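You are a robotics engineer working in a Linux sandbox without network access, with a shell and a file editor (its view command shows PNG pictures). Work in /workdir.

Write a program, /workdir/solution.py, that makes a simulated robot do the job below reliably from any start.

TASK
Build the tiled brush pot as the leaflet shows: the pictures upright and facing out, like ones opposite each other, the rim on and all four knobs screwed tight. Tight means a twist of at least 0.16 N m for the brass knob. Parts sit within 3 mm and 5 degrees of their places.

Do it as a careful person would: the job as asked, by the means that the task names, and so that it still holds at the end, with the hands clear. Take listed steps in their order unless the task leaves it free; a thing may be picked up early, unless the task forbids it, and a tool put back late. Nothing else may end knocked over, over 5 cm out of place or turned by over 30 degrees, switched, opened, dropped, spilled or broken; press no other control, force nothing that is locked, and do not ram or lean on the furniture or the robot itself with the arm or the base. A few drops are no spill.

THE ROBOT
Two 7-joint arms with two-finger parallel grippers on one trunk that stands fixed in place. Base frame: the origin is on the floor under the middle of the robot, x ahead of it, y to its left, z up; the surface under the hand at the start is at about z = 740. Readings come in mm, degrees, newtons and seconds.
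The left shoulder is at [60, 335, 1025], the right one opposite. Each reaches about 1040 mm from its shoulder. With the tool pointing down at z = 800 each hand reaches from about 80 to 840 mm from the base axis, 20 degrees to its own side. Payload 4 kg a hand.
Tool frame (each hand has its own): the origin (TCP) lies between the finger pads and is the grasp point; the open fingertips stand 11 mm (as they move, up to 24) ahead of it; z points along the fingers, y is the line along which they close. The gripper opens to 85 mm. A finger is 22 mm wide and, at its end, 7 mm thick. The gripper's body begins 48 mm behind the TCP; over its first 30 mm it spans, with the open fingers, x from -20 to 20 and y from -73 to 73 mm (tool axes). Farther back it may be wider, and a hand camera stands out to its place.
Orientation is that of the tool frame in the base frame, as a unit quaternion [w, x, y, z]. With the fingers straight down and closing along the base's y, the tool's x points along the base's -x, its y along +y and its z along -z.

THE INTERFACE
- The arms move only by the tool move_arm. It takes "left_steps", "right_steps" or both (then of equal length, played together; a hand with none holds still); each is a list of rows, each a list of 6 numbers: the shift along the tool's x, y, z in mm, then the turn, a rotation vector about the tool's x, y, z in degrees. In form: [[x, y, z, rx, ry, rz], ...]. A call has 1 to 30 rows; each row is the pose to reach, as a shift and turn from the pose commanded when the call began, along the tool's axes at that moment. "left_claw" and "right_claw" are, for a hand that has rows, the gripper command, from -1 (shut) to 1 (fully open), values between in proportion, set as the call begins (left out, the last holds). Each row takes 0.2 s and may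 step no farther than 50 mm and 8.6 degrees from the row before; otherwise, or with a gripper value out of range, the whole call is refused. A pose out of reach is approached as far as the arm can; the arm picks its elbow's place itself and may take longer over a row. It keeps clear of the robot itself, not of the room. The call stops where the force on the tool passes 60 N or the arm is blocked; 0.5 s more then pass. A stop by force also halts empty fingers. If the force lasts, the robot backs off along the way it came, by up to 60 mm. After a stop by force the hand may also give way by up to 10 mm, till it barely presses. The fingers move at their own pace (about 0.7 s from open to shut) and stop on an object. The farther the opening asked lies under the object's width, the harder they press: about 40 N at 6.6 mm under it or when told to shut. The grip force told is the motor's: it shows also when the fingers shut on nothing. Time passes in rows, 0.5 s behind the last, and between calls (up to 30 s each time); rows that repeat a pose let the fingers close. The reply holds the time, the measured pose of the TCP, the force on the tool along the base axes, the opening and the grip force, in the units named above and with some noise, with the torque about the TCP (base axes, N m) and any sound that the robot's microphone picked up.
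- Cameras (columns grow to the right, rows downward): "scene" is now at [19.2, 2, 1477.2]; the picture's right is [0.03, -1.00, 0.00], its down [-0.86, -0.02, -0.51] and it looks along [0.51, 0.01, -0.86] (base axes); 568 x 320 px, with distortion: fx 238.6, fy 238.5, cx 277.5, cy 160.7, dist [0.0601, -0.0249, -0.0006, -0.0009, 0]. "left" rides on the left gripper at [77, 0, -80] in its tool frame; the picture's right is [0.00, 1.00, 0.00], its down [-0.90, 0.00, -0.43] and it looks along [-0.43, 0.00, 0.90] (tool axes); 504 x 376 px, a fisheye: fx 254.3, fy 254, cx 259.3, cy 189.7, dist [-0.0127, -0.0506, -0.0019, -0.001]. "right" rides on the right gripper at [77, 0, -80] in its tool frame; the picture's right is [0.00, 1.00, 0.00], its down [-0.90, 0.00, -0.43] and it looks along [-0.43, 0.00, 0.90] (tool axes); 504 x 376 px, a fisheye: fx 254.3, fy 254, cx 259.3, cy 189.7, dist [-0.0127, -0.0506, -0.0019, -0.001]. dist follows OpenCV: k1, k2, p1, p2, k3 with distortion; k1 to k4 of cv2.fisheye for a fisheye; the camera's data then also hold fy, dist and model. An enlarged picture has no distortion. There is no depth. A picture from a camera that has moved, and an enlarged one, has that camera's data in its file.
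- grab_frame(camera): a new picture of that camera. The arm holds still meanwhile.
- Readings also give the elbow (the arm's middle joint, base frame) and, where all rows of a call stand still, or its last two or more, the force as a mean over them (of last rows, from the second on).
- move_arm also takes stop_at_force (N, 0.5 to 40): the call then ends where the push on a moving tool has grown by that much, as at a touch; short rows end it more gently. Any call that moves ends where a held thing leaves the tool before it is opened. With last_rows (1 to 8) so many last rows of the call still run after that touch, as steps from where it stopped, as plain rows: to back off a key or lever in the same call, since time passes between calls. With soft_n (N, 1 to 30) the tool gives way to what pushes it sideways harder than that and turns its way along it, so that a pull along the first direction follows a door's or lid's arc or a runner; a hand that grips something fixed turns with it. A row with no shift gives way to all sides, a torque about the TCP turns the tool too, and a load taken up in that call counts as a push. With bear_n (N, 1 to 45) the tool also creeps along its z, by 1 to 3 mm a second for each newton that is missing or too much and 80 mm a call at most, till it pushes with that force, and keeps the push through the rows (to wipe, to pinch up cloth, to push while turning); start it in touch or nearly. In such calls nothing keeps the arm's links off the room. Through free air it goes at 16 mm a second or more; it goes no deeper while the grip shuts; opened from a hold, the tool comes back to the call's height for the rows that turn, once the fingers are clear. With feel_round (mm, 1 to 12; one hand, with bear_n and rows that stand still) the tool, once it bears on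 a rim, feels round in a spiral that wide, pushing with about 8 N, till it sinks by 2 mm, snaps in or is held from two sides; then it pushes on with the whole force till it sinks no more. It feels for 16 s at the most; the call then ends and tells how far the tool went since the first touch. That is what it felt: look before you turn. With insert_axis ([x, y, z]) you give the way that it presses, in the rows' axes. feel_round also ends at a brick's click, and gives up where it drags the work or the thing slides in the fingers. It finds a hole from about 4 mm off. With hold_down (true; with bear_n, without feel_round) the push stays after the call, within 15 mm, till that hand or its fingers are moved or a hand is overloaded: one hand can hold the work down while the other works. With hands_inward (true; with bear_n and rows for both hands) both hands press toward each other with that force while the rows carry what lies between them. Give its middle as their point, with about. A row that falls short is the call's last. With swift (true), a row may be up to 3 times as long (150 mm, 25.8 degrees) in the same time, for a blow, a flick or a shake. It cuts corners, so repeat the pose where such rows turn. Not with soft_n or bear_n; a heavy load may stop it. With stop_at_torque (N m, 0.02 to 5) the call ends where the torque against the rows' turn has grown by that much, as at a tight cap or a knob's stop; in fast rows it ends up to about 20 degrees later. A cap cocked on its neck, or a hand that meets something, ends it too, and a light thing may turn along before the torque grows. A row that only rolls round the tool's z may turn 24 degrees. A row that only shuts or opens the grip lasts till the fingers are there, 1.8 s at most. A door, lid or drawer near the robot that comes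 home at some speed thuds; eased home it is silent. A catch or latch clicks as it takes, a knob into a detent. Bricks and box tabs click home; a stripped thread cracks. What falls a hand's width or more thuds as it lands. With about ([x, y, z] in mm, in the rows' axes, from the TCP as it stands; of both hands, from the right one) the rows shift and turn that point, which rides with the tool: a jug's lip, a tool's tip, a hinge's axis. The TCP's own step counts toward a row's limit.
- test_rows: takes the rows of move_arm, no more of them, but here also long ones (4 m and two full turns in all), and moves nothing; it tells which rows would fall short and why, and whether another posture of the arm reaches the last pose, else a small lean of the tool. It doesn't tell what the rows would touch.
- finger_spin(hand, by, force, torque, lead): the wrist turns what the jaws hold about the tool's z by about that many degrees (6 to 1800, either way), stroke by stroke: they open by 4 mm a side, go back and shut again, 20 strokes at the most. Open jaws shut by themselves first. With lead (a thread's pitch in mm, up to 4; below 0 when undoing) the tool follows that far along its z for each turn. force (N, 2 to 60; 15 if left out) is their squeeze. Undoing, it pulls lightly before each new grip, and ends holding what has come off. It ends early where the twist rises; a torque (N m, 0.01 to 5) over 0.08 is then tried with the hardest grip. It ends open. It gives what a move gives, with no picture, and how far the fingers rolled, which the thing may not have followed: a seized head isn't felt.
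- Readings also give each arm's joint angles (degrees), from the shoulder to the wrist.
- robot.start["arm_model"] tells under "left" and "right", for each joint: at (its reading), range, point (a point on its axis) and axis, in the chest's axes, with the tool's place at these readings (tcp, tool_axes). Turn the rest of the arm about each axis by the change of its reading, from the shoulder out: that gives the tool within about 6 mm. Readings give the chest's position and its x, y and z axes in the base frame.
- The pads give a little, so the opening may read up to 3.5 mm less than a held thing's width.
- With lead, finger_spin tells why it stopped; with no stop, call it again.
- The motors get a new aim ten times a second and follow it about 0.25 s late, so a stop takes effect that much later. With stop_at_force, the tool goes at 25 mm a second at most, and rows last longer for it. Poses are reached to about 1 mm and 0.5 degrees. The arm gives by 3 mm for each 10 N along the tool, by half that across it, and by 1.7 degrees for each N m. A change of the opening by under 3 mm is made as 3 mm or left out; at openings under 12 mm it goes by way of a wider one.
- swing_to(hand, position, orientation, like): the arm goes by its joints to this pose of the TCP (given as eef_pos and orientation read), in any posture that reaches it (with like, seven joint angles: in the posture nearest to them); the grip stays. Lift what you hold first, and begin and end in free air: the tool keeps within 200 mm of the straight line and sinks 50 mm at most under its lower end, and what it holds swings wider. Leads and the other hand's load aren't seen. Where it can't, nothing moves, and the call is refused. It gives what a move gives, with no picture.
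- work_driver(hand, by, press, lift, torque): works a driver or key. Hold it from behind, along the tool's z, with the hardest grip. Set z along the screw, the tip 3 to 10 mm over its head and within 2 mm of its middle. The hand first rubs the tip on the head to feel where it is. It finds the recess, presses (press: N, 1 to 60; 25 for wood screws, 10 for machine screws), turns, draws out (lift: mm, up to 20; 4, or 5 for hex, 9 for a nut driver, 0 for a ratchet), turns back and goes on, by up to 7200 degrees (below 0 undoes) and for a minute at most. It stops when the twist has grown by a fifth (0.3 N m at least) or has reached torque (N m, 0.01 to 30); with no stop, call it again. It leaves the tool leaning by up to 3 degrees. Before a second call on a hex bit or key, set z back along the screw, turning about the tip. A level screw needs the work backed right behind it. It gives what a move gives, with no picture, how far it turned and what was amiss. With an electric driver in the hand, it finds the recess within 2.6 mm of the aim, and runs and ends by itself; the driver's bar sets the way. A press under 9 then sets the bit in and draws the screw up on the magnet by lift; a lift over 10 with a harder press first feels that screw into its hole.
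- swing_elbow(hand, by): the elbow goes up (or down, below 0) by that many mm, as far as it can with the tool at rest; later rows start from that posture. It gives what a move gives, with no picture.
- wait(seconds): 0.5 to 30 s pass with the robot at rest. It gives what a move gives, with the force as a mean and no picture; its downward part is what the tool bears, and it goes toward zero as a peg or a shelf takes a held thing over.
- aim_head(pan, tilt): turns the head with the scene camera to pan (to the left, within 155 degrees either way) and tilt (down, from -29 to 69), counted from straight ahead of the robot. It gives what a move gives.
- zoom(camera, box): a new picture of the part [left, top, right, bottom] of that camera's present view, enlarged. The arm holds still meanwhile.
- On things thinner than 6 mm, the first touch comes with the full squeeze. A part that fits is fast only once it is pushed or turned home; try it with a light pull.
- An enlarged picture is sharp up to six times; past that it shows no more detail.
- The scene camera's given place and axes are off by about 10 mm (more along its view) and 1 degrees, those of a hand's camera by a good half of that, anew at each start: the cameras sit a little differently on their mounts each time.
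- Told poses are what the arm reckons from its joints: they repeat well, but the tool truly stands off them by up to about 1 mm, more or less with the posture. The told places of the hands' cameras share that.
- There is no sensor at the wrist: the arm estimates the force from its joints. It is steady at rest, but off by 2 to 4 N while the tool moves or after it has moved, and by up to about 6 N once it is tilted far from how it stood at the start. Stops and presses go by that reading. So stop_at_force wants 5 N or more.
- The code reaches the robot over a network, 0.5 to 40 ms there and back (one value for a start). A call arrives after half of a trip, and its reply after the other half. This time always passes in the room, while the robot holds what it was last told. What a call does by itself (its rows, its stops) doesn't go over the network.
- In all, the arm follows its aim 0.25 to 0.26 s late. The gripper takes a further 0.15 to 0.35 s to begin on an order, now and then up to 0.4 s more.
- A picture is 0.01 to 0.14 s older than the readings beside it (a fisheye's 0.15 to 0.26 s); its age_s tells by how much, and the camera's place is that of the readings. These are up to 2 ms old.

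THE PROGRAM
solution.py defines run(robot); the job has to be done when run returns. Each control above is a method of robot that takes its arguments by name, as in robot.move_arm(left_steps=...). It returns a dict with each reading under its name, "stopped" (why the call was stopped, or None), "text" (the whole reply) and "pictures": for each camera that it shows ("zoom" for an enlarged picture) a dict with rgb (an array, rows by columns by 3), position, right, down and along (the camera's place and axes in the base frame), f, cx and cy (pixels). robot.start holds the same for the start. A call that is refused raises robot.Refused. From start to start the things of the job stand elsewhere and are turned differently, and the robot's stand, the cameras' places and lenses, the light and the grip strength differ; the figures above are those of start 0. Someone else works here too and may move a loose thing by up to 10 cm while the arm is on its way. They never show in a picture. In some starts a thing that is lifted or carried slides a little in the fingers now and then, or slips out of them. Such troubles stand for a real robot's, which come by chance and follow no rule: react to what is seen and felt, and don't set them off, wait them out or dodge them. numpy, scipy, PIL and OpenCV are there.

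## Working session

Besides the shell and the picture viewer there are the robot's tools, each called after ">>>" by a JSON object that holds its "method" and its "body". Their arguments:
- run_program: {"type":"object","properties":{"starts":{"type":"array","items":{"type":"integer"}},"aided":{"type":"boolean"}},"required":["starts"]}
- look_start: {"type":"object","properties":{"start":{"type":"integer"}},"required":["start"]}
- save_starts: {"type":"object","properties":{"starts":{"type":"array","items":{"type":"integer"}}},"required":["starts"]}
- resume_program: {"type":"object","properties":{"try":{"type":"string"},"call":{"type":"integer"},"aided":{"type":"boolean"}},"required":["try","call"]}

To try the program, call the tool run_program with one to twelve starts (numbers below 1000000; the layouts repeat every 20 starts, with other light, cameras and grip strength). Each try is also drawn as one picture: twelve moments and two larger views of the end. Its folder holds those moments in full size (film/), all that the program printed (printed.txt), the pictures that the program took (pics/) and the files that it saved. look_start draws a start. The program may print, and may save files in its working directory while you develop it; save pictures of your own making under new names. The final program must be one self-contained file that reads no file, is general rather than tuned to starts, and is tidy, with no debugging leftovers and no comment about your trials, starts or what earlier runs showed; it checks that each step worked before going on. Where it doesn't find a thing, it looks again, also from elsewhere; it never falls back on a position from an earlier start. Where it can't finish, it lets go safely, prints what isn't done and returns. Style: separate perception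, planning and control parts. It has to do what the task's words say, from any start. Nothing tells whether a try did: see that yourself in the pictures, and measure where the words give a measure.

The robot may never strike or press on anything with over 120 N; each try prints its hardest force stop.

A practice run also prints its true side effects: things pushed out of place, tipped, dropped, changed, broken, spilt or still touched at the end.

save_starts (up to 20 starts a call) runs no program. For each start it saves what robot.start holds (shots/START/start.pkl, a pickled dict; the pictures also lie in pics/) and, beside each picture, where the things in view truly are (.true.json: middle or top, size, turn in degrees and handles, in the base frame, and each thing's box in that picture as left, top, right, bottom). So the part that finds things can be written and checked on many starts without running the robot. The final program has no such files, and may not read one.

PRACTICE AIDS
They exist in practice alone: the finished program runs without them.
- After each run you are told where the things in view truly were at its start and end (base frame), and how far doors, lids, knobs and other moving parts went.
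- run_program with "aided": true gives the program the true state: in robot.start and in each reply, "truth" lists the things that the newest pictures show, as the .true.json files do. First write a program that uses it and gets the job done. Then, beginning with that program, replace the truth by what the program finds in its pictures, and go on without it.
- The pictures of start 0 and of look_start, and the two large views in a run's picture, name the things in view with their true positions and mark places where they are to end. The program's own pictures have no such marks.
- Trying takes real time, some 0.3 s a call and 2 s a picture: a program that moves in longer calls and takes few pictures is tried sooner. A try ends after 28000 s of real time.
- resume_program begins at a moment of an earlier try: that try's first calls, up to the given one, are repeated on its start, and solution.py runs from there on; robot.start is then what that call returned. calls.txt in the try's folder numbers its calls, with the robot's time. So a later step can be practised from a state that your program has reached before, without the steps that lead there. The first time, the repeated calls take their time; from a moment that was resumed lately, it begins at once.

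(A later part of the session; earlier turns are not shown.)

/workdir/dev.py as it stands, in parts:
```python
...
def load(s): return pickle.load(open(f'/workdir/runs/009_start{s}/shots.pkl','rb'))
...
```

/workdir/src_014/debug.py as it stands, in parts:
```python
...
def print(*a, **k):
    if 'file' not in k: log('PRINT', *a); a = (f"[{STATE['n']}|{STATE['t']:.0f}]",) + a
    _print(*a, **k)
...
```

```bash
cd /workdir && for s in 20 21 22 23 24 25 32 33 34 35 36 37; do echo "== $s: $(grep GAP runs/016_start$s/log.txt | awk '{printf "%s:%s%s ", substr($3,1,1), $5, ($4=="True"?"":"!")}')"; done; tail -8 runs/016_start20/log.txt | cut -c1-260; echo; tail -8 runs/016_start22/log.txt | cut -c1-260
```

```text
== 20: p:-0.8 p:0.6 p:1.3 p:1.1 t:1.2 t:1.4 t:1.1 t:1.1 
== 21: p:0.0 p:0.2 p:0.5 p:0.3 t:1.0 t:1.0 t:1.2 t:1.0 
== 22: p:0.3 p:0.2 p:0.7 p:0.8 t:104.5! t:1.0 t:1.0 t:2.4 t:1.1 
== 23: p:0.1 p:0.5 p:0.6 
== 24: p:28.0! p:41.2! _:nudges);! 
== 25: p:-0.1 p:0.7 p:0.4 p:0.7 t:0.7 t:0.4 t:1.5 t:1.3 r:0.1 k:1.2 k:8.6! k:0.7 k:1.2 k:1.2 
== 32: p:-0.7 p:-0.2 p:0.0 p:0.4 t:1.6 t:1.2 t:1.5 t:1.5 r:-0.0 k:0.8 k:0.7 
== 33: p:-0.1 p:0.7 p:1.1 p:0.7 t:0.4 t:1.1 t:0.9 
== 34: p:0.9 p:1.4 p:1.2 p:0.1 t:1.1 t:1.0 t:0.5 t:0.9 r:1.0 k:0.1 k:1.5 k:1.2 
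== 35: p:-0.6 p:-0.2 p:-0.1 p:0.6 t:1.2 t:0.7 t:1.1 t:1.6 r:-0.0 k:0.8 k:1.3 k:1.4 
== 36: p:0.2 p:0.2 p:0.7 p:0.7 t:1.7 t:1.2 t:0.9 t:1.2 r:-0.4 k:1.2 k:0.9 k:1.3 k:0.9 
== 37: p:0.5 p:-0.0 p:0.1 p:0.6 t:1.4 t:0.4 t:1.1 t:104.1! t:1.2 r:-0.1 k:1.3 k:0.9 k:1.7 k:1.7 
[267|413]       move_a l 1 {} [558.9 342.7 821. ] F [ 0.4 -1.2 -0.2] w 45.9 j [ 154  -45  144   94   32   51 -120] Mz -0.01  
[268|416]       move_a l 13 {'stop_at_force': 8.0} [556.9 342.6 765. ] F [-0.2 -0.4  0.5] w 45.9 j [ 155  -50  145   96   38   45 -125] Mz 0.03  | rim [-45.9  -6.6 -19. ] z740 y-172 t0 base[171.0]
[269|417]       move_a l 1 {'left_claw': -1.0} [557.  342.6 765.1] F [-0.5 -0.2  0.6] w 24.9 j [ 155  -50  145   96   38   45 -125] Mz 0.01  | rim [-47.   -6.6 -19.1] z740 y-172 t0 base[171.0]
[270|419]       move_a l 4 {} [556.9 342.5 790.9] F [ 0.9 -0.5 -2. ] w 24.9 j [ 154  -48  143   96   37   48 -124] Mz -0.1  | rim [-46.9  -6.5 -18.9] z766 y-172 t0 base[171.0]
[270|419] < pick True
[270|419] > mount 
[271|423]       move_a l 19 {} [ 557.9  342.7 1144.8] F [-0.7  0.2 -1.4] w 24.9 j [ 153  -31  131   55   24  102 -109] Mz -0.17  | rim [-46.9  -5.7 -18.8] z1120 y-172 t0 base[171.0]
[271|423] PRINT Looking again: swing_to was refused: it found no way there; nothing moved.

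[282|430]       move_a l 1 {} [657.8 376.8 820.2] F [ 1.4 -0.4 -0.5] w 46.0 j [154 -57 139  70  37  65 -23] Mz 0.03  
[283|433]       move_a l 12 {'stop_at_force': 8.0} [657.5 377.2 766. ] F [-0.3  0.1  2. ] w 46.0 j [155 -61 141  72  38  59 -24] Mz 0.06  | rim [  4.5 -47.2 -20. ] z740 y-84 t0 base[-120.0]
[284|434]       move_a l 1 {'left_claw': -1.0} [657.5 377.3 766.1] F [-0.4  0.3  2.9] w 24.8 j [155 -61 141  72  38  59 -24] Mz 0.02  | rim [  4.5 -47.3 -20.1] z740 y-84 t0 base[-120.0]
[285|435]       move_a l 4 {} [656.7 377.9 790.6] F [ 1.  -0.7 -0.5] w 24.8 j [154 -59 140  71  38  62 -23] Mz 0.03  | rim [  4.3 -46.9 -20.6] z764 y-84 t0 base[-120.0]
[285|435] < pick True
[285|435] > mount 
[286|440]       move_a l 19 {} [ 656.3  376.2 1145.5] F [-2.3 -1.2  1.8] w 24.8 j [153 -37 129  47  31  92 -15] Mz 0.1  | rim [  8.7 -47.2 -19.5] z1107 y-84 t13 base[-120.0]
[286|440] PRINT Looking again: swing_to was refused: it found no way there; nothing moved.
```

```bash
cd /workdir && for s in 21 23 24 33; do echo "== $s"; grep -B9 "PRINT.*slipped" runs/016_start$s/log.txt | cut -c1-240; done
```

```text
== 21
[220|323]       move_a r 7 {} [ 559.5 -340.1  934.3] F [2.8 0.2 0.1] w 30.1 j [ 13  32  23  85 -13  65 -89] Mz -0.17  
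[221|325]       move_a r 5 {} [ 559.7 -339.7  900.2] F [2.4 0.1 0.2] w 30.1 j [ 12  34  22  88 -14  60 -88] Mz -0.1  
[222|325]   fit#81 locate tilex1 v50x1 s0.60 n106 d[ 0.6 -1.1 -0.4] r[-0.8 -0.2  0.2] vs truth [ 0.9 -1.8  0.4] yaw 0.0
[222|325]   fit#82 locate tilex1 v50x1 s0.60 n106 d[ 0. -0. -0.] r[-0. -0. -0.] vs truth [ 0.9 -1.8  0.4] yaw 0.0
[223|326]       move_a r 1 {} [ 559.9 -341.1  883.2] F [ 1.2  0.6 -1.3] w 30.1 j [ 13  36  22  89 -14  57 -88] Mz -0.2  
[224|328]       move_a r 9 {'stop_at_force': 8.0} [ 560.4 -339.9  845.9] F [ 0.   0.  -0.1] w 30.1 j [ 12  39  21  92 -16  52 -87] Mz 0.05  | tile [ -1.4   0.9 -43.9] z752 y-102 t0 base[21.0]
[225|329]       move_a r 1 {'right_claw': -1.0} [ 560.2 -339.8  845.8] F [-0.2  0.  -0.1] w 6.7 j [ 12  39  21  92 -16  52 -87] Mz 0.05  | tile [ -0.2   0.8 -43.8] z752 y-102 t0 base[21.0]
[226|331]       move_a r 5 {} [ 560.2 -339.6  886.5] F [1.  0.5 0.1] w 0.0 j [ 13  35  23  89 -14  57 -88] Mz -0.11 STOP 
[226|331]    ! move_arm ['stopped in row 5 (right hand): the held thing left the tool; the commanded pose is now the measured one']
[226|331] PRINT Looking again: the tile slipped out of the fingers.
--
[282|423]       move_a r 9 {} [ 439.4 -314.   934.9] F [ 0.2  0.6 -0.2] w 30.1 j [-10  18 -16 108   6  54  69] Mz -0.2  
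[283|424]       move_a r 5 {} [ 439.  -313.2  898.8] F [ 0.1  0.3 -0.7] w 30.1 j [ -9  21 -16 111   8  48  67] Mz -0.06  
[284|424]   fit#107 locate tilex1 v66x1 s0.57 n106 d[-0.1  0.1  0.3] r[0.  0.1 0.1] vs truth [ 1.1 -0.7  0.8] yaw -0.1
[284|424]   fit#108 locate tilex1 v66x1 s0.57 n106 d[-0.  0.  0.] r[-0.  0. -0.] vs truth [ 1.1 -0.7  0.8] yaw -0.1
[285|425]       move_a r 1 {} [ 439.  -314.4  883.9] F [ 0.7  0.4 -0.5] w 30.1 j [-10  22 -15 112   8  45  67] Mz 0.01  
[286|428]       move_a r 9 {'stop_at_force': 8.0} [ 439.6 -312.9  846.3] F [ 1.5  0.8 -0.6] w 30.1 j [ -8  27 -14 115  10  38  64] Mz -0.06  | tile [ -1.6  -0.1 -44.3] z752 y-102 t0 base[22.0]
[287|429]       move_a r 1 {'right_claw': -1.0} [ 439.5 -313.3  846.4] F [ 1.1  0.5 -0.7] w 6.7 j [ -8  27 -14 115  10  38  65] Mz -0.12  | tile [ -0.5   0.3 -44.4] z752 y-102 t0 base[22.0]
[288|430]       move_a r 5 {} [ 439.6 -313.1  886.5] F [ 0.4 -0.4 -0.8] w 0.0 j [ -9  22 -15 112   8  46  66] Mz -0.24 STOP 
[288|430]    ! move_arm ['stopped in row 5 (right hand): the held thing left the tool; the commanded pose is now the measured one']
[288|430] PRINT Looking again: the tile slipped out of the fingers.
== 23
[120|187]       move_a l 3 {} [391.1  38.2 984.5] F [-1.  -0.4  0.4] w 24.1 j [ 87  37  77  93 -37  79  -6] Mz 0.2  | post [ -0.1  -0.2 -42.5] z890 y1 t1 base[-89.0]
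[121|187]   fit#51 follow_pot basex3 v35x1 s0.48 n662 d[-0.4  0.1  0.1] r[-0.   0.1 -0.1] vs truth [-0.2  0.3  0.3] yaw 90.2
[121|187]   fit#52 follow_pot basex3 v35x1 s0.48 n662 d[-0.4  0.1  0.1] r[-0.   0.1 -0.1] vs truth [-0.2  0.3  0.4] yaw 90.2
[121|187]   fit#53 follow_pot basex1 v35x1 s0.40 n325 d[-0.3  0.3 -0.2] r[-0.   0.1  0. ] vs truth [-0.5  0.6  0.1] yaw 90.2
[122|187]   fit#54 check_load postx1 v36x1 s0.55 n164 d[0.2 0.1 0. ] r[ 0.  -0.3  0.1] vs truth [0.  0.2 0.6] yaw 0.6
[122|187]   fit#55 check_load postx1 v36x1 s0.56 n166 d[ 0.1  0.1 -0. ] r[-0.  -0.3  0.4] vs truth [-0.   0.2  0.5] yaw 0.9
[123|188]       move_a l 1 {} [409.8  38.4 983.6] F [-2.   0.  -1.7] w 24.1 j [ 82  38  75  90 -37  80  -5] Mz 0.15  
[124|188]       move_a l 1 {} [409.3  38.3 980.3] F [-1.  -0.7 -0.3] w 0.0 j [ 82  38  74  91 -38  80  -4] Mz 0.12 STOP 
[124|188]    ! move_arm ['heard: thud', 'stopped in row 1 (left hand): the held thing left the tool; the commanded pose is now the measured one']
[124|188] PRINT Looking again: the post slipped out of the fingers.
== 24
[85|136]       move_a l 3 {} [ 630.4   14.9 1001.3] F [ 0.7 -0.5  0.1] w 23.9 j [ 25  41   2  56 -12  71  44] Mz -0.09  | post [ -1.4   2.1 -61.3] z887 y115 t3 base[15.0]
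[86|137]       move_a l 3 {} [630.7  14.7 984. ] F [ 1.3  1.2 -1.4] w 23.9 j [ 24  41   1  58 -12  68  45] Mz -0.05  | post [ -1.7   2.3 -61. ] z870 y115 t3 base[15.0]
[87|137]   fit#42 follow_pot basex1 v30x1 s0.08 n281 d[ 0.4  0.9 -0. ] r[0.  0.  1.9] vs truth [-11.5   4.3   1. ] yaw 11.9
[87|137]   fit#43 follow_pot basex1 v30x1 s0.47 n292 d[11.9 -4.3 -0.4] r[ 0.   0.  -9.6] vs truth [-0.  -0.9  0.6] yaw 0.4
[87|137]   fit#44 follow_pot basex1 v30x1 s0.47 n294 d[-0.  -0.  -0.2] r[ 0.  0. -0.] vs truth [-0.  -0.9  0.4] yaw 0.4
[88|137]   fit#45 check_load postx1 v31x1 s0.19 n123 d[-0.5 -0.2 -2.3] r[ 0.9 -0.5  0.1] vs truth [ 1.2 -2.3 17.4] yaw -0.2
[88|137]   fit#46 check_load postx1 v31x1 s0.22 n127 d[-0.9 -0.   1.8] r[3.4 1.1 0.9] vs truth [ 0.7 -2.1 21.6] yaw 0.6
[89|139]       move_a l 5 {} [663.  -52.5 983.4] F [0.1 1.6 1.4] w 0.0 j [ 27  55   0  31 -10  83  47] Mz -0.01 STOP 
[89|139]    ! move_arm ['heard: thud', 'stopped in row 5 (left hand): the held thing left the tool; the commanded pose is now the measured one']
[89|139] PRINT Looking again: the post slipped out of the fingers.
== 33
[238|365]   fit#90 locate tilex1 v54x1 s0.51 n106 d[-0. -0. -0.] r[0. 0. 0.] vs truth [-1.3  0.7  0. ] yaw -0.1
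[239|366]       move_a r 1 {} [ 615.9 -154.8  884.1] F [-0.7  0.2 -1. ] w 30.0 j [ 26  45  16  69 -12  66 -98] Mz -0.02  
[240|368]       move_a r 9 {'stop_at_force': 8.0} [ 616.3 -153.4  844.5] F [ 0.   0.6 -0.2] w 30.0 j [ 26  48  16  72 -13  61 -98] Mz 0.12  | tile [  0.7  -1.6 -42.5] z752 y-90 t0 base[9.0]
[241|370]       move_a r 1 {'right_claw': -1.0} [ 616.2 -153.7  844.8] F [-0.5  0.5 -0.6] w 7.2 j [ 26  47  16  73 -13  60 -98] Mz 0.03  | tile [ -0.2  -1.3 -42.8] z752 y-90 t0 base[9.0]
[242|371]       move_a r 5 {} [ 616.2 -153.8  885. ] F [ 0.1  0.5 -0.9] w 6.7 j [ 26  45  17  70 -12  66 -98] Mz -0.19  | tile [  0.8  -1.2 -43. ] z792 y-90 t0 base[9.0]
[242|371] < pick True
[242|371] > mount 
[243|372]       move_a r 4 {} [ 616.5 -154.5  990.1] F [-0.2  1.6 -1. ] w 0.0 j [  25   40   18   59  -11   81 -100] Mz 0.14 STOP 
[243|372]    ! move_arm ['stopped in row 4 (right hand): the held thing left the tool; the commanded pose is now the measured one']
[243|372] PRINT Looking again: the tile slipped out of the fingers.
```

```bash
cd /workdir && awk '/> pick/{f=1} f' runs/016_start24/log.txt | cut -c1-215 | sed -e 's/j \[[^]]*\]//' | head -130
```

```text
[62|98] > pick ('left', 'post', array([597.7, 160. , 751.7]), 1, 'tilt', 15)
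[63|102]       move_a l 1 {'left_claw': 0.08235294117647052} [392.4 214.7 989.3] F [1.1 1.6 0.7] w 46.5  Mz 0.2  
[64|106]       move_a l 18 {} [597.6 159.6 989. ] F [ 0.2  0.9 -2. ] w 46.5  Mz -0.05  
[65|108]       move_a l 7 {} [597.5 159.3 897.5] F [ 0.3 -0.1  0.4] w 46.5  Mz 0.15  
[66|108]   fit#33 locate postx1 v26x1 s0.67 n146 d[ 0.4 -0.1  0.9] r[-0.1  0.1 -0.2] vs truth [ 0.9 -0.1  1.2] yaw -0.2
[66|108]   fit#34 locate postx1 v26x1 s0.67 n146 d[ 0.1 -0.   0.2] r[-0.  0.  0.] vs truth [ 1.  -0.1  1.4] yaw -0.2
[67|108]       move_a l 1 {} [597.6 160.9 883.6] F [ 0.8  1.1 -0.9] w 46.5  Mz 0.12  
[68|111]       move_a l 9 {'stop_at_force': 8.0} [598.4 159.6 846.9] F [ 1.3 -1.4  0.5] w 46.5  Mz 0.03  | post [ -1.4   0.4 -42.9] z752 y-177 t0 base[25.0]
[69|112]       move_a l 1 {'left_claw': -1.0} [598.3 159.7 846.7] F [ 1.3 -0.7  0.6] w 23.9  Mz 0.03  | post [ -1.3  -0.7 -41.7] z752 y-177 t0 base[25.0]
[70|113]       move_a l 4 {} [598.3 159.  882.4] F [ 1.3  0.4 -0.9] w 23.9  Mz -0.04  | post [ -0.3   0.  -61.4] z769 y-177 t0 base[25.0]
[70|113] < pick True
[70|113] > mount 
[71|115]       move_a l 4 {} [597.9 159.6 998.7] F [1.5 0.6 0.4] w 23.9  Mz -0.04  | post [ -0.9   0.4 -60.7] z885 y-177 t0 base[25.0]
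[72|118]       move_a l 11 {} [630.9  14.8 998.3] F [ 2.1  0.5 -1.2] w 23.9  Mz -0.09  | post [ -0.9   0.2 -61.3] z885 y115 t1 base[25.0]
[73|119]       move_a l 3 {} [630.9  14.6 985. ] F [ 3.1 -0.6  0.1] w 23.9  Mz -0.23  | post [ -0.9   0.4 -61. ] z871 y115 t1 base[25.0]
[74|119]   fit#35 follow_pot basex1 v27x1 s0.48 n282 d[ 0.1 -0.   0.4] r[ 0. -0.  0.] vs truth [ 0.  -0.6  0.9] yaw -0.0
[74|119]   fit#36 follow_pot basex1 v27x1 s0.48 n282 d[ 0.1 -0.   0.4] r[ 0.  -0.   0.1] vs truth [ 0.  -0.6  0.9] yaw -0.0
[74|119]   fit#37 follow_pot basex1 v27x1 s0.48 n282 d[ 0.  -0.   0.1] r[ 0. -0.  0.] vs truth [ 0.1 -0.6  1. ] yaw -0.0
[75|119]   fit#38 check_load postx1 v28x1 s0.23 n123 d[-0.2 -0.7 -1.2] r[ 0.5 -0.6  0.1] vs truth [ 0.6 -0.8 18.6] yaw 0.2
[75|119]   fit#39 check_load postx1 v28x1 s0.23 n124 d[-0.4 -1.1 -0.3] r[ 0.8 -0.6  2. ] vs truth [ 0.4 -1.2 19.5] yaw 2.1
[76|121]       move_a l 4 {} [655.7 -40.  983.9] F [1.2 1.8 0.3] w 23.9  Mz -0.25  | post [ -0.7   1.  -60.9] z870 y115 t1 base[24.0]
[77|122]       move_a l 1 {} [656.5 -39.4 976.5] F [1.9 1.3 0.4] w 23.9  Mz -0.16  | post [ -1.5   1.4 -61.5] z862 y115 t3 base[22.0]
[77|122]    homed [0.2 0.1 0.1] ang [-0.1  0.2  0. ]
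[78|124]       move_a l 7 {'stop_at_force': 6.0} [656.2 -40.2 966.4] F [3.2 1.3 1. ] w 23.9  Mz -0.1  | post [ -2.2   2.2 -61.4] z852 y115 t3 base[17.0]
[79|129]       move_a l 24 {'stop_at_force': 6.0} [655.9 -38.  871.1] F [0.4 0.8 1.2] w 23.9  Mz 0.04 STOP | post [ -1.9   2.  -61.1] z757 y115 t3 base[17.0]
[80|130]       move_a l 4 {'stop_at_force': 6.0} [655.4 -38.6 871. ] F [-0.1  0.4  1.2] w 23.9  Mz 0.01 STOP | post [ -1.4   1.6 -61. ] z757 y115 t3 base[16.0]
[81|130]   fit#40 check_load postx1 v29x1 s0.16 n123 d[-0.2 -0.2 -2. ] r[ 0.9 -0.5 -0.1] vs truth [ 1.1 -1.5 17.7] yaw -0.4
[81|130]   fit#41 check_load postx1 v29x1 s0.19 n115 d[-0.7  0.6 -2. ] r[1.5 1.2 1.2] vs truth [ 0.6 -0.7 17.8] yaw 0.9
[82|131]       move_a l 1 {} [654.9 -39.4 874.3] F [-0.6  2.1 -0.9] w 23.9  Mz -0.15  | post [ -1.9   2.4 -61.3] z760 y115 t3 base[16.0]
[82|131] GAP post False 28.0 1
[83|134]       move_a l 11 {} [656.2 -38.8 985.6] F [ 2.  -1.2 -0.5] w 23.9  Mz -0.09  | post [ -1.2   1.8 -60.6] z872 y115 t3 base[15.0]
[84|135]       move_a l 1 {} [655.9 -39.4 999.8] F [ 0.1 -0.5 -0.2] w 23.9  Mz 0.05  | post [ -1.9   2.4 -60.8] z886 y115 t3 base[15.0]
[85|136]       move_a l 3 {} [ 630.4   14.9 1001.3] F [ 0.7 -0.5  0.1] w 23.9  Mz -0.09  | post [ -1.4   2.1 -61.3] z887 y115 t3 base[15.0]
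[86|137]       move_a l 3 {} [630.7  14.7 984. ] F [ 1.3  1.2 -1.4] w 23.9  Mz -0.05  | post [ -1.7   2.3 -61. ] z870 y115 t3 base[15.0]
[87|137]   fit#42 follow_pot basex1 v30x1 s0.08 n281 d[ 0.4  0.9 -0. ] r[0.  0.  1.9] vs truth [-11.5   4.3   1. ] yaw 11.9
[87|137]   fit#43 follow_pot basex1 v30x1 s0.47 n292 d[11.9 -4.3 -0.4] r[ 0.   0.  -9.6] vs truth [-0.  -0.9  0.6] yaw 0.4
[87|137]   fit#44 follow_pot basex1 v30x1 s0.47 n294 d[-0.  -0.  -0.2] r[ 0.  0. -0.] vs truth [-0.  -0.9  0.4] yaw 0.4
[88|137]   fit#45 check_load postx1 v31x1 s0.19 n123 d[-0.5 -0.2 -2.3] r[ 0.9 -0.5  0.1] vs truth [ 1.2 -2.3 17.4] yaw -0.2
[88|137]   fit#46 check_load postx1 v31x1 s0.22 n127 d[-0.9 -0.   1.8] r[3.4 1.1 0.9] vs truth [ 0.7 -2.1 21.6] yaw 0.6
[89|139]       move_a l 5 {} [663.  -52.5 983.4] F [0.1 1.6 1.4] w 0.0  Mz -0.01 STOP 
[89|139]    ! move_arm ['heard: thud', 'stopped in row 5 (left hand): the held thing left the tool; the commanded pose is now the measured one']
[89|139] PRINT Looking again: the post slipped out of the fingers.
[89|139] > take_stock 
[90|140]       move_a l 4 {} [ 639.3  -40.1 1085.1] F [ 0.2  0.8 -1.6] w 0.0  Mz -0.02  
[91|143]       move_a l 15 {} [ 450.8  381.2 1086.6] F [-0.3  1.3 -1. ] w 0.0  Mz 0.0  
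[93|146]       move_a l 8 {} [ 620.5  330.  1083.8] F [ 0.2  0.1 -1.7] w 0.0  Mz -0.01  
[95|148]       move_a l 10 {} [ 600.1   59.4 1085.8] F [-0.2  1.  -0.2] w 0.0  Mz 0.04  
[97|150]       move_a l 7 {} [ 440.    61.5 1084.5] F [ 1.  -0.5 -0.4] w 0.0  Mz 0.0  
[99|153]       move_a l 13 {} [ 330.9  520.7 1085.5] F [ 0.2 -0.8  0.1] w 0.0  Mz 0.1  
[100|155]       move_a r 9 {} [ 450.1 -380.3 1085.1] F [-2.4 -1.1  0.2] w 85.1  Mz -0.11  
[102|158]       move_a r 8 {} [ 620.2 -329.7 1085.1] F [-1.1 -0.8 -0.1] w 85.1  Mz -0.21  
[104|160]       move_a r 10 {} [ 600.1  -60.5 1084.2] F [-1.5 -1.6  0.6] w 85.1  Mz -0.14  
[106|162]       move_a r 7 {} [ 439.9  -59.9 1084.5] F [-1.  -0.7  0.2] w 85.1  Mz -0.04  
[107|162]   fit#47 follow_pot basex1 v32x8 s0.54 n2309 d[-0.3 -0.2  0.3] r[-0.  -0.   0.3] 
[107|162]   fit#48 follow_pot basex1 v32x8 s0.55 n2314 d[-0.3 -0.1  0.3] r[-0.  -0.   0.4] 
[107|162]   fit#49 follow_pot basex1 v32x8 s0.55 n2305 d[-0.   0.   0.2] r[-0.  -0.   0.1] 
[107|162]   fit#50 take_stock standx1 v32x8 s0.56 n1108 d[ 0.2  1.  -0.5] r[ 0.  -0.  -0.2] 
[107|162]   fit#51 take_stock rackx1 v32x8 s0.57 n1063 d[ 0.7 -0.4  0.1] r[ 0.  -0.   0.4] 
[107|162]   fit#52 take_stock rimx1 v32x8 s0.73 n1744 d[-1.1 -1.2  0. ] r[-0.  -0.  -0.3] 
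[107|162] > inspect 
[108|170]       move_a r 12 {} [ 474.5 -339.6 1085.4] F [-0.4 -1.9  0.2] w 85.1  Mz -0.13  
[109|172]       move_a r 6 {} [ 474.6 -338.9 1011.4] F [-1.4 -1.4  1. ] w 85.1  Mz 0.04  
[110|172]   fit#53 locate tilex1 v40x1 s0.75 n82 d[ 1.   0.6 -0.2] r[-0.2 -0.5 -0.1] vs truth [ 1.8  0.5 -0.8] yaw -179.7
[110|172]   fit#54 locate tilex1 v40x1 s0.76 n82 d[0.2 0.1 0. ] r[ 0.1 -0.3  0.2] vs truth [ 2.   0.6 -0.8] yaw -179.5
[111|172]   fit#55 locate tilex1 v41x1 s0.69 n94 d[ 1.1  0.6 -0. ] r[-0.2 -0.7  0. ] vs truth [ 1.1 -0.1 -0.6] yaw -179.6
[111|172]   fit#56 locate tilex1 v41x1 s0.69 n94 d[ 0.  -0.   0.1] r[-0.  -0.1  0. ] vs truth [ 1.2 -0.1 -0.5] yaw -179.6
[112|172]   fit#57 locate tilex1 v42x1 s0.63 n94 d[ 1.   0.6 -0.1] r[-0.1 -0.6  0.1] vs truth [ 1.3  0.5 -0.7] yaw -179.6
[112|172]   fit#58 locate tilex1 v42x1 s0.63 n94 d[-0.1  0.   0.1] r[0.1 0.1 0.1] vs truth [ 1.2  0.5 -0.6] yaw -179.5
[113|172]   fit#59 locate tilex1 v43x1 s0.57 n94 d[0.7 0.6 0.2] r[-0.1 -0.3  0. ] vs truth [ 1.2 -0.1 -0.5] yaw -179.6
[113|172]   fit#60 locate tilex1 v43x1 s0.58 n94 d[-0.   0.   0.1] r[ 0. -0. -0.] vs truth [ 1.2 -0.1 -0.4] yaw -179.6
[113|172] < inspect 
[113|172] > inspect 
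[114|174]       move_a r 3 {} [ 474.7 -338.9 1085.7] F [-1.  -3.   1.4] w 85.1  Mz -0.15  
[115|176]       move_a r 7 {} [ 329.3 -519.9 1084.2] F [ 0.1 -1.1 -0.3] w 85.1  Mz -0.01  
[116|179]       move_a l 9 {} [ 409.4  203.3 1085.2] F [-0.9  0.1  0.3] w 0.0  Mz -0.05  
[117|181]       move_a l 7 {} [408.6 202.5 989.7] F [ 0.6  0.4 -0.1] w 0.0  Mz 0.17  
[118|181]   fit#61 locate postx1 v44x1 s-0.00 n127 d[-2.3  1.3 -0.2] r[ 0.1 -0.1  0.9] vs truth [59.8  3.8 -0.2] yaw -179.3
[118|181]   fit#62 locate postx1 v44x1 s0.01 n136 d[-0.7  0.1 -0.8] r[ 0.2 -0.7  0.6] vs truth [59.1  4.  -1. ] yaw 91.3
[119|181]   fit#63 locate postx1 v45x1 s0.51 n142 d[ 0.3 -0.   0.9] r[ 0.  -0.   0.1] vs truth [ 0.4 -0.5  0.8] yaw 179.8
[119|181]   fit#64 locate postx1 v45x1 s0.79 n115 d[-0.3  0.   0.4] r[ 0.  -0.1  0. ] vs truth [ 0.1 -0.5  1.2] yaw -0.1
[120|181]   fit#65 locate postx1 v46x1 s0.51 n199 d[ 0.6 -0.1  0.4] r[ 0.  -0.1 -0. ] vs truth [ 0.8 -0.6  0.4] yaw 89.8
[120|181]   fit#66 locate postx1 v46x1 s0.78 n138 d[-0.1 -0.   0.3] r[ 0.  -0.1 -0. ] vs truth [ 0.7 -0.6  0.7] yaw -0.3
[121|181]   fit#67 locate postx1 v47x1 s0.43 n203 d[0.4 0.  0.5] r[0.  0.  0.1] vs truth [ 0.7 -0.5  0.5] yaw 179.9
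[121|181]   fit#68 locate postx1 v47x1 s0.71 n153 d[-0.1 -0.   0.4] r[ 0.  -0.  -0.1] vs truth [ 0.6 -0.5  0.9] yaw -0.2
[122|184]       move_a l 10 {} [653.5 239.6 988.8] F [0.8 1.1 0.5] w 0.0  Mz 0.04  
[123|184]   fit#69 locate postx1 v48x1 s0.04 n139 d[-5.3  3.9  0. ] r[-0.7 -0.1  3.2] vs truth [56.8  6.5  0. ] yaw -177.0
[123|184]   fit#70 locate postx1 v48x1 s0.05 n159 d[-0.1 -0.1 -0. ] r[-0.1 -0.   0.9] vs truth [56.7  6.4 -0. ] yaw -86.1
[123|184] < inspect 
[123|184]   fit#71 take_stock knobx1 v32x8 s0.47 n340 d[-1.2  0.3  0.3] r[ 0.  -0.   0.2] 
[123|184]   fit#72 take_stock knobx1 v32x8 s0.58 n794 d[ 3.1 -1.8 -0. ] r[ 0.   0.  -0.1] 
[123|184]   fit#73 take_stock knobx1 v32x8 s0.68 n744 d[ 1.8  0.3 -0. ] r[ 0.   0.  -0.1] 
[123|184]   fit#74 take_stock knobx1 v32x8 s0.57 n651 d[-1.3  1.1 -0.4] r[-0.   0.  -0.2] 
[123|184] < take_stock 
[123|184] > do_step ('post', None, [0, 1, 2, 3])
[123|184] > pick ('right', 'post', array([411.7, 150.5, 752.4]), 1, 'tilt', 15)
[124|188]       move_a r 1 {'right_claw': 0.08235294117647052} [ 329.3 -520.  1084.2] F [-0.6 -1.4  0.1] w 46.5  Mz -0.07  
[125|189]       move_a l 4 {} [ 653.5  239.9 1085.2] F [1.3 1.7 0.6] w 0.0  Mz -0.08  
[126|192]       move_a l 12 {} [ 329.6  519.3 1085.3] F [ 1.4 -0.2  0.6] w 0.0  Mz 0.08  
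[127|197]       move_a r 19 {} [ 413.7  151.  1082.5] F [-0.9 -1.2 -0.5] w 46.5  Mz -0.23  
[128|200]       move_a r 12 {} [410.5 149.7 898.6] F [-0.6 -0.3 -0.6] w 46.0  Mz -0.06  
[129|200]   fit#75 locate postx1 v49x1 s0.66 n144 d[-0.7  0.2 -0.2] r[-0.1 -0.1  0.1] vs truth [-0.1 -0.3  0.7] yaw -0.0
[129|200]   fit#76 locate postx1 v49x1 s0.65 n152 d[-0.1 -0.  -0.2] r[-0.   0.1 -0. ] vs truth [-0.1 -0.4  0.5] yaw -0.1
[130|200]       move_a r 1 {} [411.6 150.8 883.3] F [-0.1 -0.5 -1.3] w 46.5  Mz -0.04  
[131|203]       move_a r 9 {'stop_at_force': 8.0} [410.9 150.7 846.1] F [-1.3 -1.8 -0.5] w 46.0  Mz -0.06  | post [  0.1   0.3 -42.1] z752 y-87 t0 base[15.0]
[132|204]       move_a r 1 {'right_claw': -1.0} [411.1 150.7 846. ] F [-1.3 -2.  -0.4] w 23.9  Mz -0.06  | post [ -0.1   0.3 -41. ] z752 y-87 t0 base[15.0]
[133|205]       move_a r 4 {} [410.8 150.3 881.2] F [-1.9  0.  -0.6] w 23.9  Mz -0.03  | post [  0.2   0.7 -41.2] z787 y-87 t0 base[15.0]
[133|205] < pick True
[133|205] > mount 
[134|207]       move_a r 4 {} [ 410.9  151.  1000.1] F [-1.4  0.2 -2.4] w 23.9  Mz -0.08  | post [  0.1   0.  -41.1] z906 y-87 t0 base[15.0]
[135|212]       move_a r 24 {} [603.5 -70.1 999. ] F [-0.6 -0.5  0.1] w 23.9  Mz -0.06  | post [  0.5   0.1 -41. ] z905 y106 t0 base[15.0]
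[136|213]       move_a r 3 {} [605.  -70.2 984.6] F [-1.  -0.7  0.9] w 23.9  Mz 0.02  | post [  0.    0.2 -41.6] z891 y105 t0 base[15.0]
[137|213]   fit#77 follow_pot basex1 v50x1 s0.48 n277 d[ 0.2  0.6 -0.2] r[-0.  -0.   0.1] vs truth [-0.1 -0.5  0.8] yaw 0.5
[137|213]   fit#78 follow_pot basex1 v50x1 s0.48 n277 d[ 0.3  0.6 -0.2] r[-0.  -0.   0.2] vs truth [-0.1 -0.6  0.8] yaw 0.5
[137|213]   fit#79 follow_pot basex1 v50x1 s0.48 n278 d[-0. -0. -0.] r[-0. -0.  0.] vs truth [-0.1 -0.6  0.7] yaw 0.5
[138|213]   fit#80 check_load postx1 v51x1 s0.52 n132 d[ 0.7 -0.5  0.2] r[0.  0.  0.1] vs truth [ 1.  -0.5  0.3] yaw 0.1
[138|213]   fit#81 check_load postx1 v51x1 s0.52 n131 d[ 0.8 -0.5  0.3] r[0.  0.  0.2] vs truth [ 1.  -0.5  0.4] yaw 0.2
[139|215]       move_a r 5 {} [662.8 -52.1 984.1] F [-1.1 -1.7 -0.7] w 23.9  Mz 0.15  | post [  0.2   0.1 -41.1] z890 y106 t0 base[15.0]
[140|216]       move_a r 1 {} [662.8 -52.7 976.7] F [ 0.6 -2.5 -0.2] w 23.9  Mz 0.06  | post [  0.2  -0.3 -41.7] z883 y106 t0 base[15.0]
[141|216]       move_a r 1 {} [661.6 -51.8 975.2] F [ 0.6 -2.3 -0.8] w 23.9  Mz -0.01  | post [  0.4  -0.2 -41.2] z881 y106 t0 base[15.0]
[142|217]       move_a r 1 {} [662.5 -52.7 976.4] F [-0.1 -1.5 -0.2] w 23.9  Mz 0.05  | post [  0.5  -0.3 -41.4] z882 y105 t0 base[15.0]
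[143|218]       move_a r 1 {} [662.5 -51.8 976.9] F [-0.4 -2.4 -0.8] w 23.9  Mz 0.0  | post [  0.5  -0.2 -41.9] z883 y106 t0 base[15.0]
[143|218]    homed [0.1 0.4 0.8] ang [-0.1  0.   0.4]
[144|220]       move_a r 7 {'stop_at_force': 6.0} [661.8 -52.4 965.3] F [-0.3 -1.5 -0.6] w 23.9  Mz 0.05  | post [  0.2   0.4 -41.3] z871 y105 t0 base[15.0]
[145|224]       move_a r 23 {'stop_at_force': 6.0} [663.5 -53.1 881.8] F [-1.4 -1.   1.3] w 23.9  Mz -0.09 STOP | post [  0.5   0.1 -41.8] z788 y105 t0 base[16.0]
[146|226]       move_a r 7 {'stop_at_force': 6.0} [663.3 -52.2 881.8] F [-0.8 -0.5  0.9] w 23.9  Mz 0.0 STOP | post [ -0.3   0.2 -41.8] z788 y105 t0 base[16.0]
[147|226]   fit#82 check_load postx1 v52x1 s0.52 n122 d[0.3 0.5 0.3] r[-0.1  0.2  0.2] vs truth [ 0.7 -0.   0.8] yaw 0.8
[147|226]   fit#83 check_load postx1 v52x1 s0.52 n120 d[0.4 0.5 0.4] r[-0.1  0.3  0.2] vs truth [ 0.8 -0.   0.9] yaw 0.8
[148|226]       move_a r 1 {} [662.8 -52.7 887. ] F [-1.3 -0.1  0.3] w 23.9  Mz -0.19  | post [  0.2   0.7 -42. ] z793 y105 t0 base[15.0]
[148|226] GAP post False 41.2 1
[149|229]       move_a r 10 {} [662.7 -52.7 983.8] F [-1.5 -0.5  0.1] w 23.9  Mz -0.07  | post [  0.3  -0.3 -41.8] z890 y105 t0 base[15.0]
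```

```bash
cd /workdir && grep -n "move_a l" runs/016_start20/log.txt | awk -F'|' '{print $1 $2}' | sed -e 's/ F \[[^]]*\]//; s/Mz.*//' | awk 'NR<=14 || NR>=60' | cut -c1-150 | awk 'NR<=14 || /\{\}/' | tail -62; python - <<'EOF'
import pickle
s=pickle.load(open('/workdir/shots/0/start.pkl','rb'))
for j in s['arm_model']['left']['joints'] if isinstance(s['arm_model']['left'],dict) and 'joints' in s['arm_model']['left'] else [s['arm_model']['left']]: print(j)
EOF
```

```text
4:[36]       move_a l 9 {} [ 449.6  380.5 1084.7] w 85.1 j [-23  12 -20  86   4  82 156] 
5:[59]       move_a l 8 {} [ 620.5  329.1 1084.8] w 85.1 j [ -8  37 -21  47  12  96 153] 
6:[711]       move_a l 10 {} [ 598.7   60.7 1084.7] w 85.1 j [ 19  46 -25  32  19 103 153] 
7:[913]       move_a l 7 {} [ 440.1   60.  1085.3] w 85.1 j [ 15  24 -32  71  12  87 149] 
8:[1117]       move_a l 13 {} [ 331.1  520.1 1085.1] w 85.1 j [-32   2   2  96   0  80 145] 
30:[3459]       move_a l 14 {} [ 468.7   26.  1083.9] w 85.1 j [ 19  31 -32  62  16  91 149] 
31:[3561]       move_a l 9 {} [469.1  27.5 945.2] w 85.1 j [ 18  35 -29  81  17  68 146] 
33:[3765]       move_a l 14 {} [441.7  10.4 944.8] w 85.1 j [ 32  30 -11  84   6  64  72] 
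35:[3969]       move_a l 15 {} [472.2  16.9 945.3] w 85.1 j [ 43  21   9 104  -7  34   6] 
37:[4173]       move_a l 15 {} [450.7  28.3 945. ] w 85.1 j [ 57  32  32  85 -17  67 -65] 
39:[4376]       move_a l 12 {} [446.5  54.4 944.4] w 85.1 j [  61   27   45   99  -32   58 -112] 
46:[4579]       move_a l 5 {} [ 446.2   55.1 1085.9] w 85.1 j [  64   20   49   81  -24   79 -121] 
47:[4682]       move_a l 16 {} [ 386.6  295.5 1084.8] w 85.1 j [36  6 34 94 -3 85  4] 
48:[4786]       move_a l 15 {} [ 329.5  520.  1086.3] w 85.1 j [ 13   1  51  97  -1  80 148] 
159:[115188]       move_a l 4 {} [390.3 160.7 882.1] w 24.1 j [ 60  25  44 115 -24  48  -7] 
162:[116190]       move_a l 4 {} [389.2 160.8 998.1] w 24.1 j [ 67  14  51 104 -12  67 -18] 
163:[117191]       move_a l 4 {} [400.2  86.4 998.6] w 24.1 j [ 68  20  45  95 -15  69  -7] 
164:[118192]       move_a l 3 {} [399.9  87.6 983.4] w 24.1 j [ 67  21  44  97 -16  67  -5] 
170:[121194]       move_a l 3 {} [419.9  82.4 983.7] w 24.1 j [ 64  24  43  93 -17  69  -3] 
171:[122194]       move_a l 1 {} [419.2  83.2 975. ] w 24.1 j [ 64  24  43  95 -18  66  -3] 
179:[128208]       move_a l 6 {} [419.   82.7 898.9] w 45.9 j [ 61  29  39 102 -23  55   0] 
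185:[130208]       move_a l 1 {} [419.2  83.3 928.6] w 45.9 j [ 62  27  40 100 -20  59  -1] 
186:[131210]       move_a l 4 {} [450.5 167.2 929.2] w 45.9 j [ 55  27  46 102 -22  59  -5] 
187:[132211]       move_a l 5 {} [451.1 168.3 898.5] w 45.9 j [ 53  29  44 105 -25  55  -3] 
190:[134212]       move_a l 1 {} [451.4 167.  883. ] w 45.9 j [ 52  31  43 105 -26  53  -2] 
193:[137217]       move_a l 4 {} [451.  167.3 881.7] w 24.1 j [ 52  31  44 106 -27  53  -2] 
196:[138218]       move_a l 4 {} [450.8 166.9 999.5] w 24.1 j [ 57  22  49  94 -18  71 -10] 
197:[139220]       move_a l 6 {} [380.6  -0.6 998.1] w 24.1 j [ 72  25  41  87 -17  72 -16] 
198:[140221]       move_a l 3 {} [380.6  -1.1 984. ] w 24.1 j [ 72  26  40  89 -18  70 -16] 
204:[143223]       move_a l 1 {} [400.   -4.6 983.6] w 24.1 j [ 69  28  40  86 -19  71 -14] 
205:[144224]       move_a l 1 {} [399.9  -4.5 975.7] w 24.1 j [ 69  29  39  87 -19  70 -14] 
213:[150237]       move_a l 6 {} [400.1  -4.  898.7] w 45.9 j [ 68  34  37  94 -24  59 -10] 
220:[153240]       move_a l 6 {} [ 399.8   -4.3 1085.1] w 45.9 j [ 69  25  41  72 -16  88 -17] 
221:[154244]       move_a l 15 {} [ 330.   520.3 1085.3] w 45.9 j [ 71 -25  79  98  24  86 115] 
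378:[263405]       move_a l 15 {} [ 444.8  430.6 1085. ] w 45.9 j [120 -17 123  87  14  83   8] 
379:[264408]       move_a l 15 {} [ 557.6  342.8 1085.6] w 45.9 j [ 153  -29  140   66   18   90 -108] 
380:[265412]       move_a l 13 {} [558.1 342.4 836.3] w 45.9 j [ 153  -43  143   94   31   52 -119] 
384:[267413]       move_a l 1 {} [558.9 342.7 821. ] w 45.9 j [ 154  -45  144   94   32   51 -120] 
387:[270419]       move_a l 4 {} [556.9 342.5 790.9] w 24.9 j [ 154  -48  143   96   37   48 -124] 
390:[271423]       move_a l 19 {} [ 557.9  342.7 1144.8] w 24.9 j [ 153  -31  131   55   24  102 -109] 
{'at': [1.66, 20.57, -37.69, 81.73, 12.5, 81.92, 140.7], 'range': [[-175.0, 175.0], [-126.0, 126.0], [-175.0, 175.0], [2.0, 145.0], [-175.0, 175.0], [-117.0, 117.0], [-175.0, 175.0]], 'point': [[60.0, 330.0, -128.4], [60.2, 335.4, 0.0], [134.2, 339.6, 197.0], [204.3, 332.5, 395.3], [360.2, 196.8, 367.4], [441.2, 130.2, 352.5], [441.0, 130.0, 185.1]], 'axis': [[0.0, 0.0, -1.0], [0.0289, 0.9996, 0.0], [0.3512, -0.0102, 0.9362], [0.5951, 0.7744, -0.2148], [0.7659, -0.6274, -0.1405], [0.6337, 0.7736, -0.0006], [-0.0003, -0.0005, -1.0]], 'slides': [False, False, False, False, False, False, False], 'tcp': [441.0, 129.9, 43.0], 'tool_axes': [[-1.0, 0.0004, 0.0003], [0.0004, 1.0, -0.0005], [-0.0003, -0.0005, -1.0]]}
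```

```bash
cd /workdir && for s in 25 32 34 35 36 37; do echo "== $s"; awk '/> screw/{printf "\n"} /finger r|finger l/{match($0,/knob \[[^]]*\] z[0-9]+ y[-0-9]+ t[0-9.]+ base\[[^]]*\]/); s=substr($0,RSTART,RLENGTH); sub(/knob \[[^]]*\] /,"",s); sub(/ t[0-9.]+ base/,"",s); printf "%s ", s} /fingers rolled/{match($0,/rolled: [0-9.]+/); printf "r%s%s; ", substr($0,RSTART+8,RLENGTH-10), ($0~/torque/?"T":($0~/stopped/?"?":""))}' runs/016_start$s/log.txt; echo; done; cat armdev.py | head -60
```

```text
== 25

z870 y-77[-173.0] r120; z870 y163[-173.0] r120; z869 y43[-173.0] r120; z869 y-77[-173.0] r120; z869 y-137[-173.0] r56T; z869 y-139[-173.0] r1T; 
z870 y-137[-178.0] r120; z870 y103[-178.0] r120; z869 y-17[-178.0] r120; z869 y-137[-178.0] r120; z869 y149[-178.0] r62T; z869 y143[180.0] r0T; 
z870 y167[-180.0] r120; z870 y47[-180.0] r120; z869 y-72[180.0] r120; z869 y165[-180.0] r120; z869 y87[-180.0] r90T; z869 y85[180.0] r0T; 
z870 y-89[179.0] r120; z870 y151[179.0] r120; z869 y31[179.0] r120; z869 y-89[179.0] r120; z869 y-173[179.0] r101T; z869 y-175[179.0] r1T; 
== 32

z870 y15[-174.0] r120; z870 y-105[-174.0] r120; z869 y135[-174.0] r120; z869 y15[-174.0] r120; z869 y-81[164.0] r120; z869 y-82[164.0] r2T; z869 y-82[164.0] r1T; 
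z869 y-83[164.0] r2T; z869 y-83[164.0] r0T; 

== 34

z870 y-120[-99.0] r120; z870 y119[-99.0] r120; z869 y0[-99.0] r120; z869 y-120[-99.0] r120; z869 y170[-99.0] r110T; z869 y169[-99.0] r30; 
z870 y-67[-103.0] r120; z870 y174[-103.0] r120; z869 y53[-103.0] r120; z869 y-64[-103.0] r120; z869 y-142[-103.0] r93T; z869 y-142[-103.0] r1T; 
z870 y152[-102.0] r120; z870 y32[-102.0] r120; z869 y-87[-102.0] r120; z869 y153[-103.0] r120; z869 y81[-103.0] r120; z869 y81[-103.0] r21T; z869 y80[-103.0] r1T; 
== 35

z870 y127[-92.0] r120; z870 y7[-92.0] r120; z869 y-113[-92.0] r120; z869 y127[-92.0] r120; z869 y57[-92.0] r60T; z869 y57[-92.0] r0T; 
z870 y-6[-94.0] r120; z870 y-126[-94.0] r120; z869 y114[-94.0] r120; z869 y-6[-94.0] r120; z869 y-89[-94.0] r67T; z869 y-93[-94.0] r2T; 
z870 y-8[-93.0] r120; z870 y-128[-93.0] r120; z869 y112[-93.0] r120; z869 y-7[-94.0] r120; z869 y-93[-94.0] r67T; z869 y-95[-94.0] r2T; 
== 36

z870 y42[-180.0] r120; z870 y-78[-180.0] r120; z869 y161[-180.0] r120; z869 y41[-180.0] r120; z869 y-23[-180.0] r67T; z869 y-26[-180.0] r1T; 
z870 y15[-180.0] r120; z870 y-105[-180.0] r120; z869 y135[-180.0] r120; z869 y14[-180.0] r120; z869 y-80[167.0] r120; z869 y-81[164.0] r23T; z869 y-83[161.0] r1T; 
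z869 y-88[161.0] r0T; z869 y-89[160.0] r0T; 
z870 y91[161.0] r120; z870 y-29[161.0] r120; z869 y-149[161.0] r120; z869 y91[161.0] r120; z869 y14[161.0] r67T; z869 y13[161.0] r1T; 
z872 y37[161.0] r120; z872 y-84[161.0] r120; z872 y157[161.0] r120; z871 y36[161.0] r120; z871 y-84[161.0] r120; z871 y156[161.0] r120; 
== 37

z870 y-170[-65.0] r120; z870 y70[-65.0] r120; z869 y-50[-65.0] r120; z869 y-171[-65.0] r120; z869 y122[-65.0] r67T; z869 y119[-65.0] r1T; 
z873 y40[-65.0] r120; z872 y-79[-65.0] r120; z872 y161[-65.0] r120; z872 y40[-65.0] r120; z871 y-79[-65.0] r120; z871 y160[-65.0] r120; 
z869 y74[-67.0] r0T; z869 y74[-67.0] r0T; 
z870 y-83[-68.0] r120; z870 y157[-68.0] r120; z869 y38[-68.0] r120; z869 y-83[-68.0] r120; z869 y-164[-70.0] r108T; z869 y-166[-70.0] r0T; 
z870 y68[-73.0] r120; z870 y-52[-73.0] r120; z869 y-172[-73.0] r120; z869 y68[-73.0] r120; z869 y-18[-73.0] r68T; z869 y-20[-73.0] r11T; 
SH={'left':np.array([60,335.]),'right':np.array([60,-335.])}
class Arm:
    def __init__(s,d,h):
        s.d=d; s.h=h; s.p,s.R=d.pose(h); s.yaw=0.
    def pick_yaw(s,p,opts):
        az=np.degrees(np.arctan2(*(np.array(p[:2])-SH[s.h])[::-1])); sg=1 if s.h=='left' else -1
        c=[az+sg*((sg*(o-az)+15)%360-15) for o in opts]
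        return min(c,key=lambda y:abs(sg*(y-az)-100))
    def go(s,p,yaw=None,step=40,hold=1,**k):
        p=np.array(p,float); yaw=s.yaw if yaw is None else yaw
        n=int(max(1,np.ceil(np.linalg.norm(p-s.p)/step),np.ceil(abs(yaw-s.yaw)/8)))
        P=[(s.p+(p-s.p)*min(1,(i+1)/n),s.yaw+(yaw-s.yaw)*min(1,(i+1)/n)) for i in range(n+hold)]
        while P:
            ch,P=P[:30],P[30:]
            rows=[[float(x) for x in np.r_[s.R.T@(q-s.p),Rot.from_matrix(s.R.T@down(y)).as_rotvec(degrees=True)]] for q,y in ch]
            if len(ch)>20 and abs(ch[-1][1]-s.yaw)>170: P=ch[20:]+P; ch=ch[:20]; rows=rows[:20]
            r=s.d.call('move_arm',**{s.h+'_steps':rows},**k)
            s.p,s.yaw=ch[-1]; s.R=down(s.yaw)
            extra=[l for l in r['text'].split('\n') if not l.startswith(('t:','left_','right_','chest','head','left joints','right joints','truth'))]
            if r['stopped'] or extra or 'bear_n' in k:
                print('   !',r['stopped'],extra); s.sync(); break
        return r
    def sync(s):
        s.p,s.R=s.d.pose(s.h)
        y=np.degrees(np.arctan2(-s.R[1,0],-s.R[0,0])); s.yaw+=(y-s.yaw+180)%360-180
    def rep(s,tag):
        p,R=s.d.pose(s.h); print(tag,'t',s.d.r['t'],'p',p,'err',(p-s.p).round(1),Rot.from_matrix(s.R.T@R).as_rotvec(degrees=True).round(1),'F',s.d.r[s.h+'_force'],'w',s.d.r[s.h+'_grip_width'],s.d.r[s.h+'_grip_force'])
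    def grip(s,w): s.d.grip(s.h,w,1)
    def look(s,z=80,half=60):
        p,R=s.d.pose(s.h); s.d.zoom_at(s.h,p+R@[0,0,z],half,'')
```

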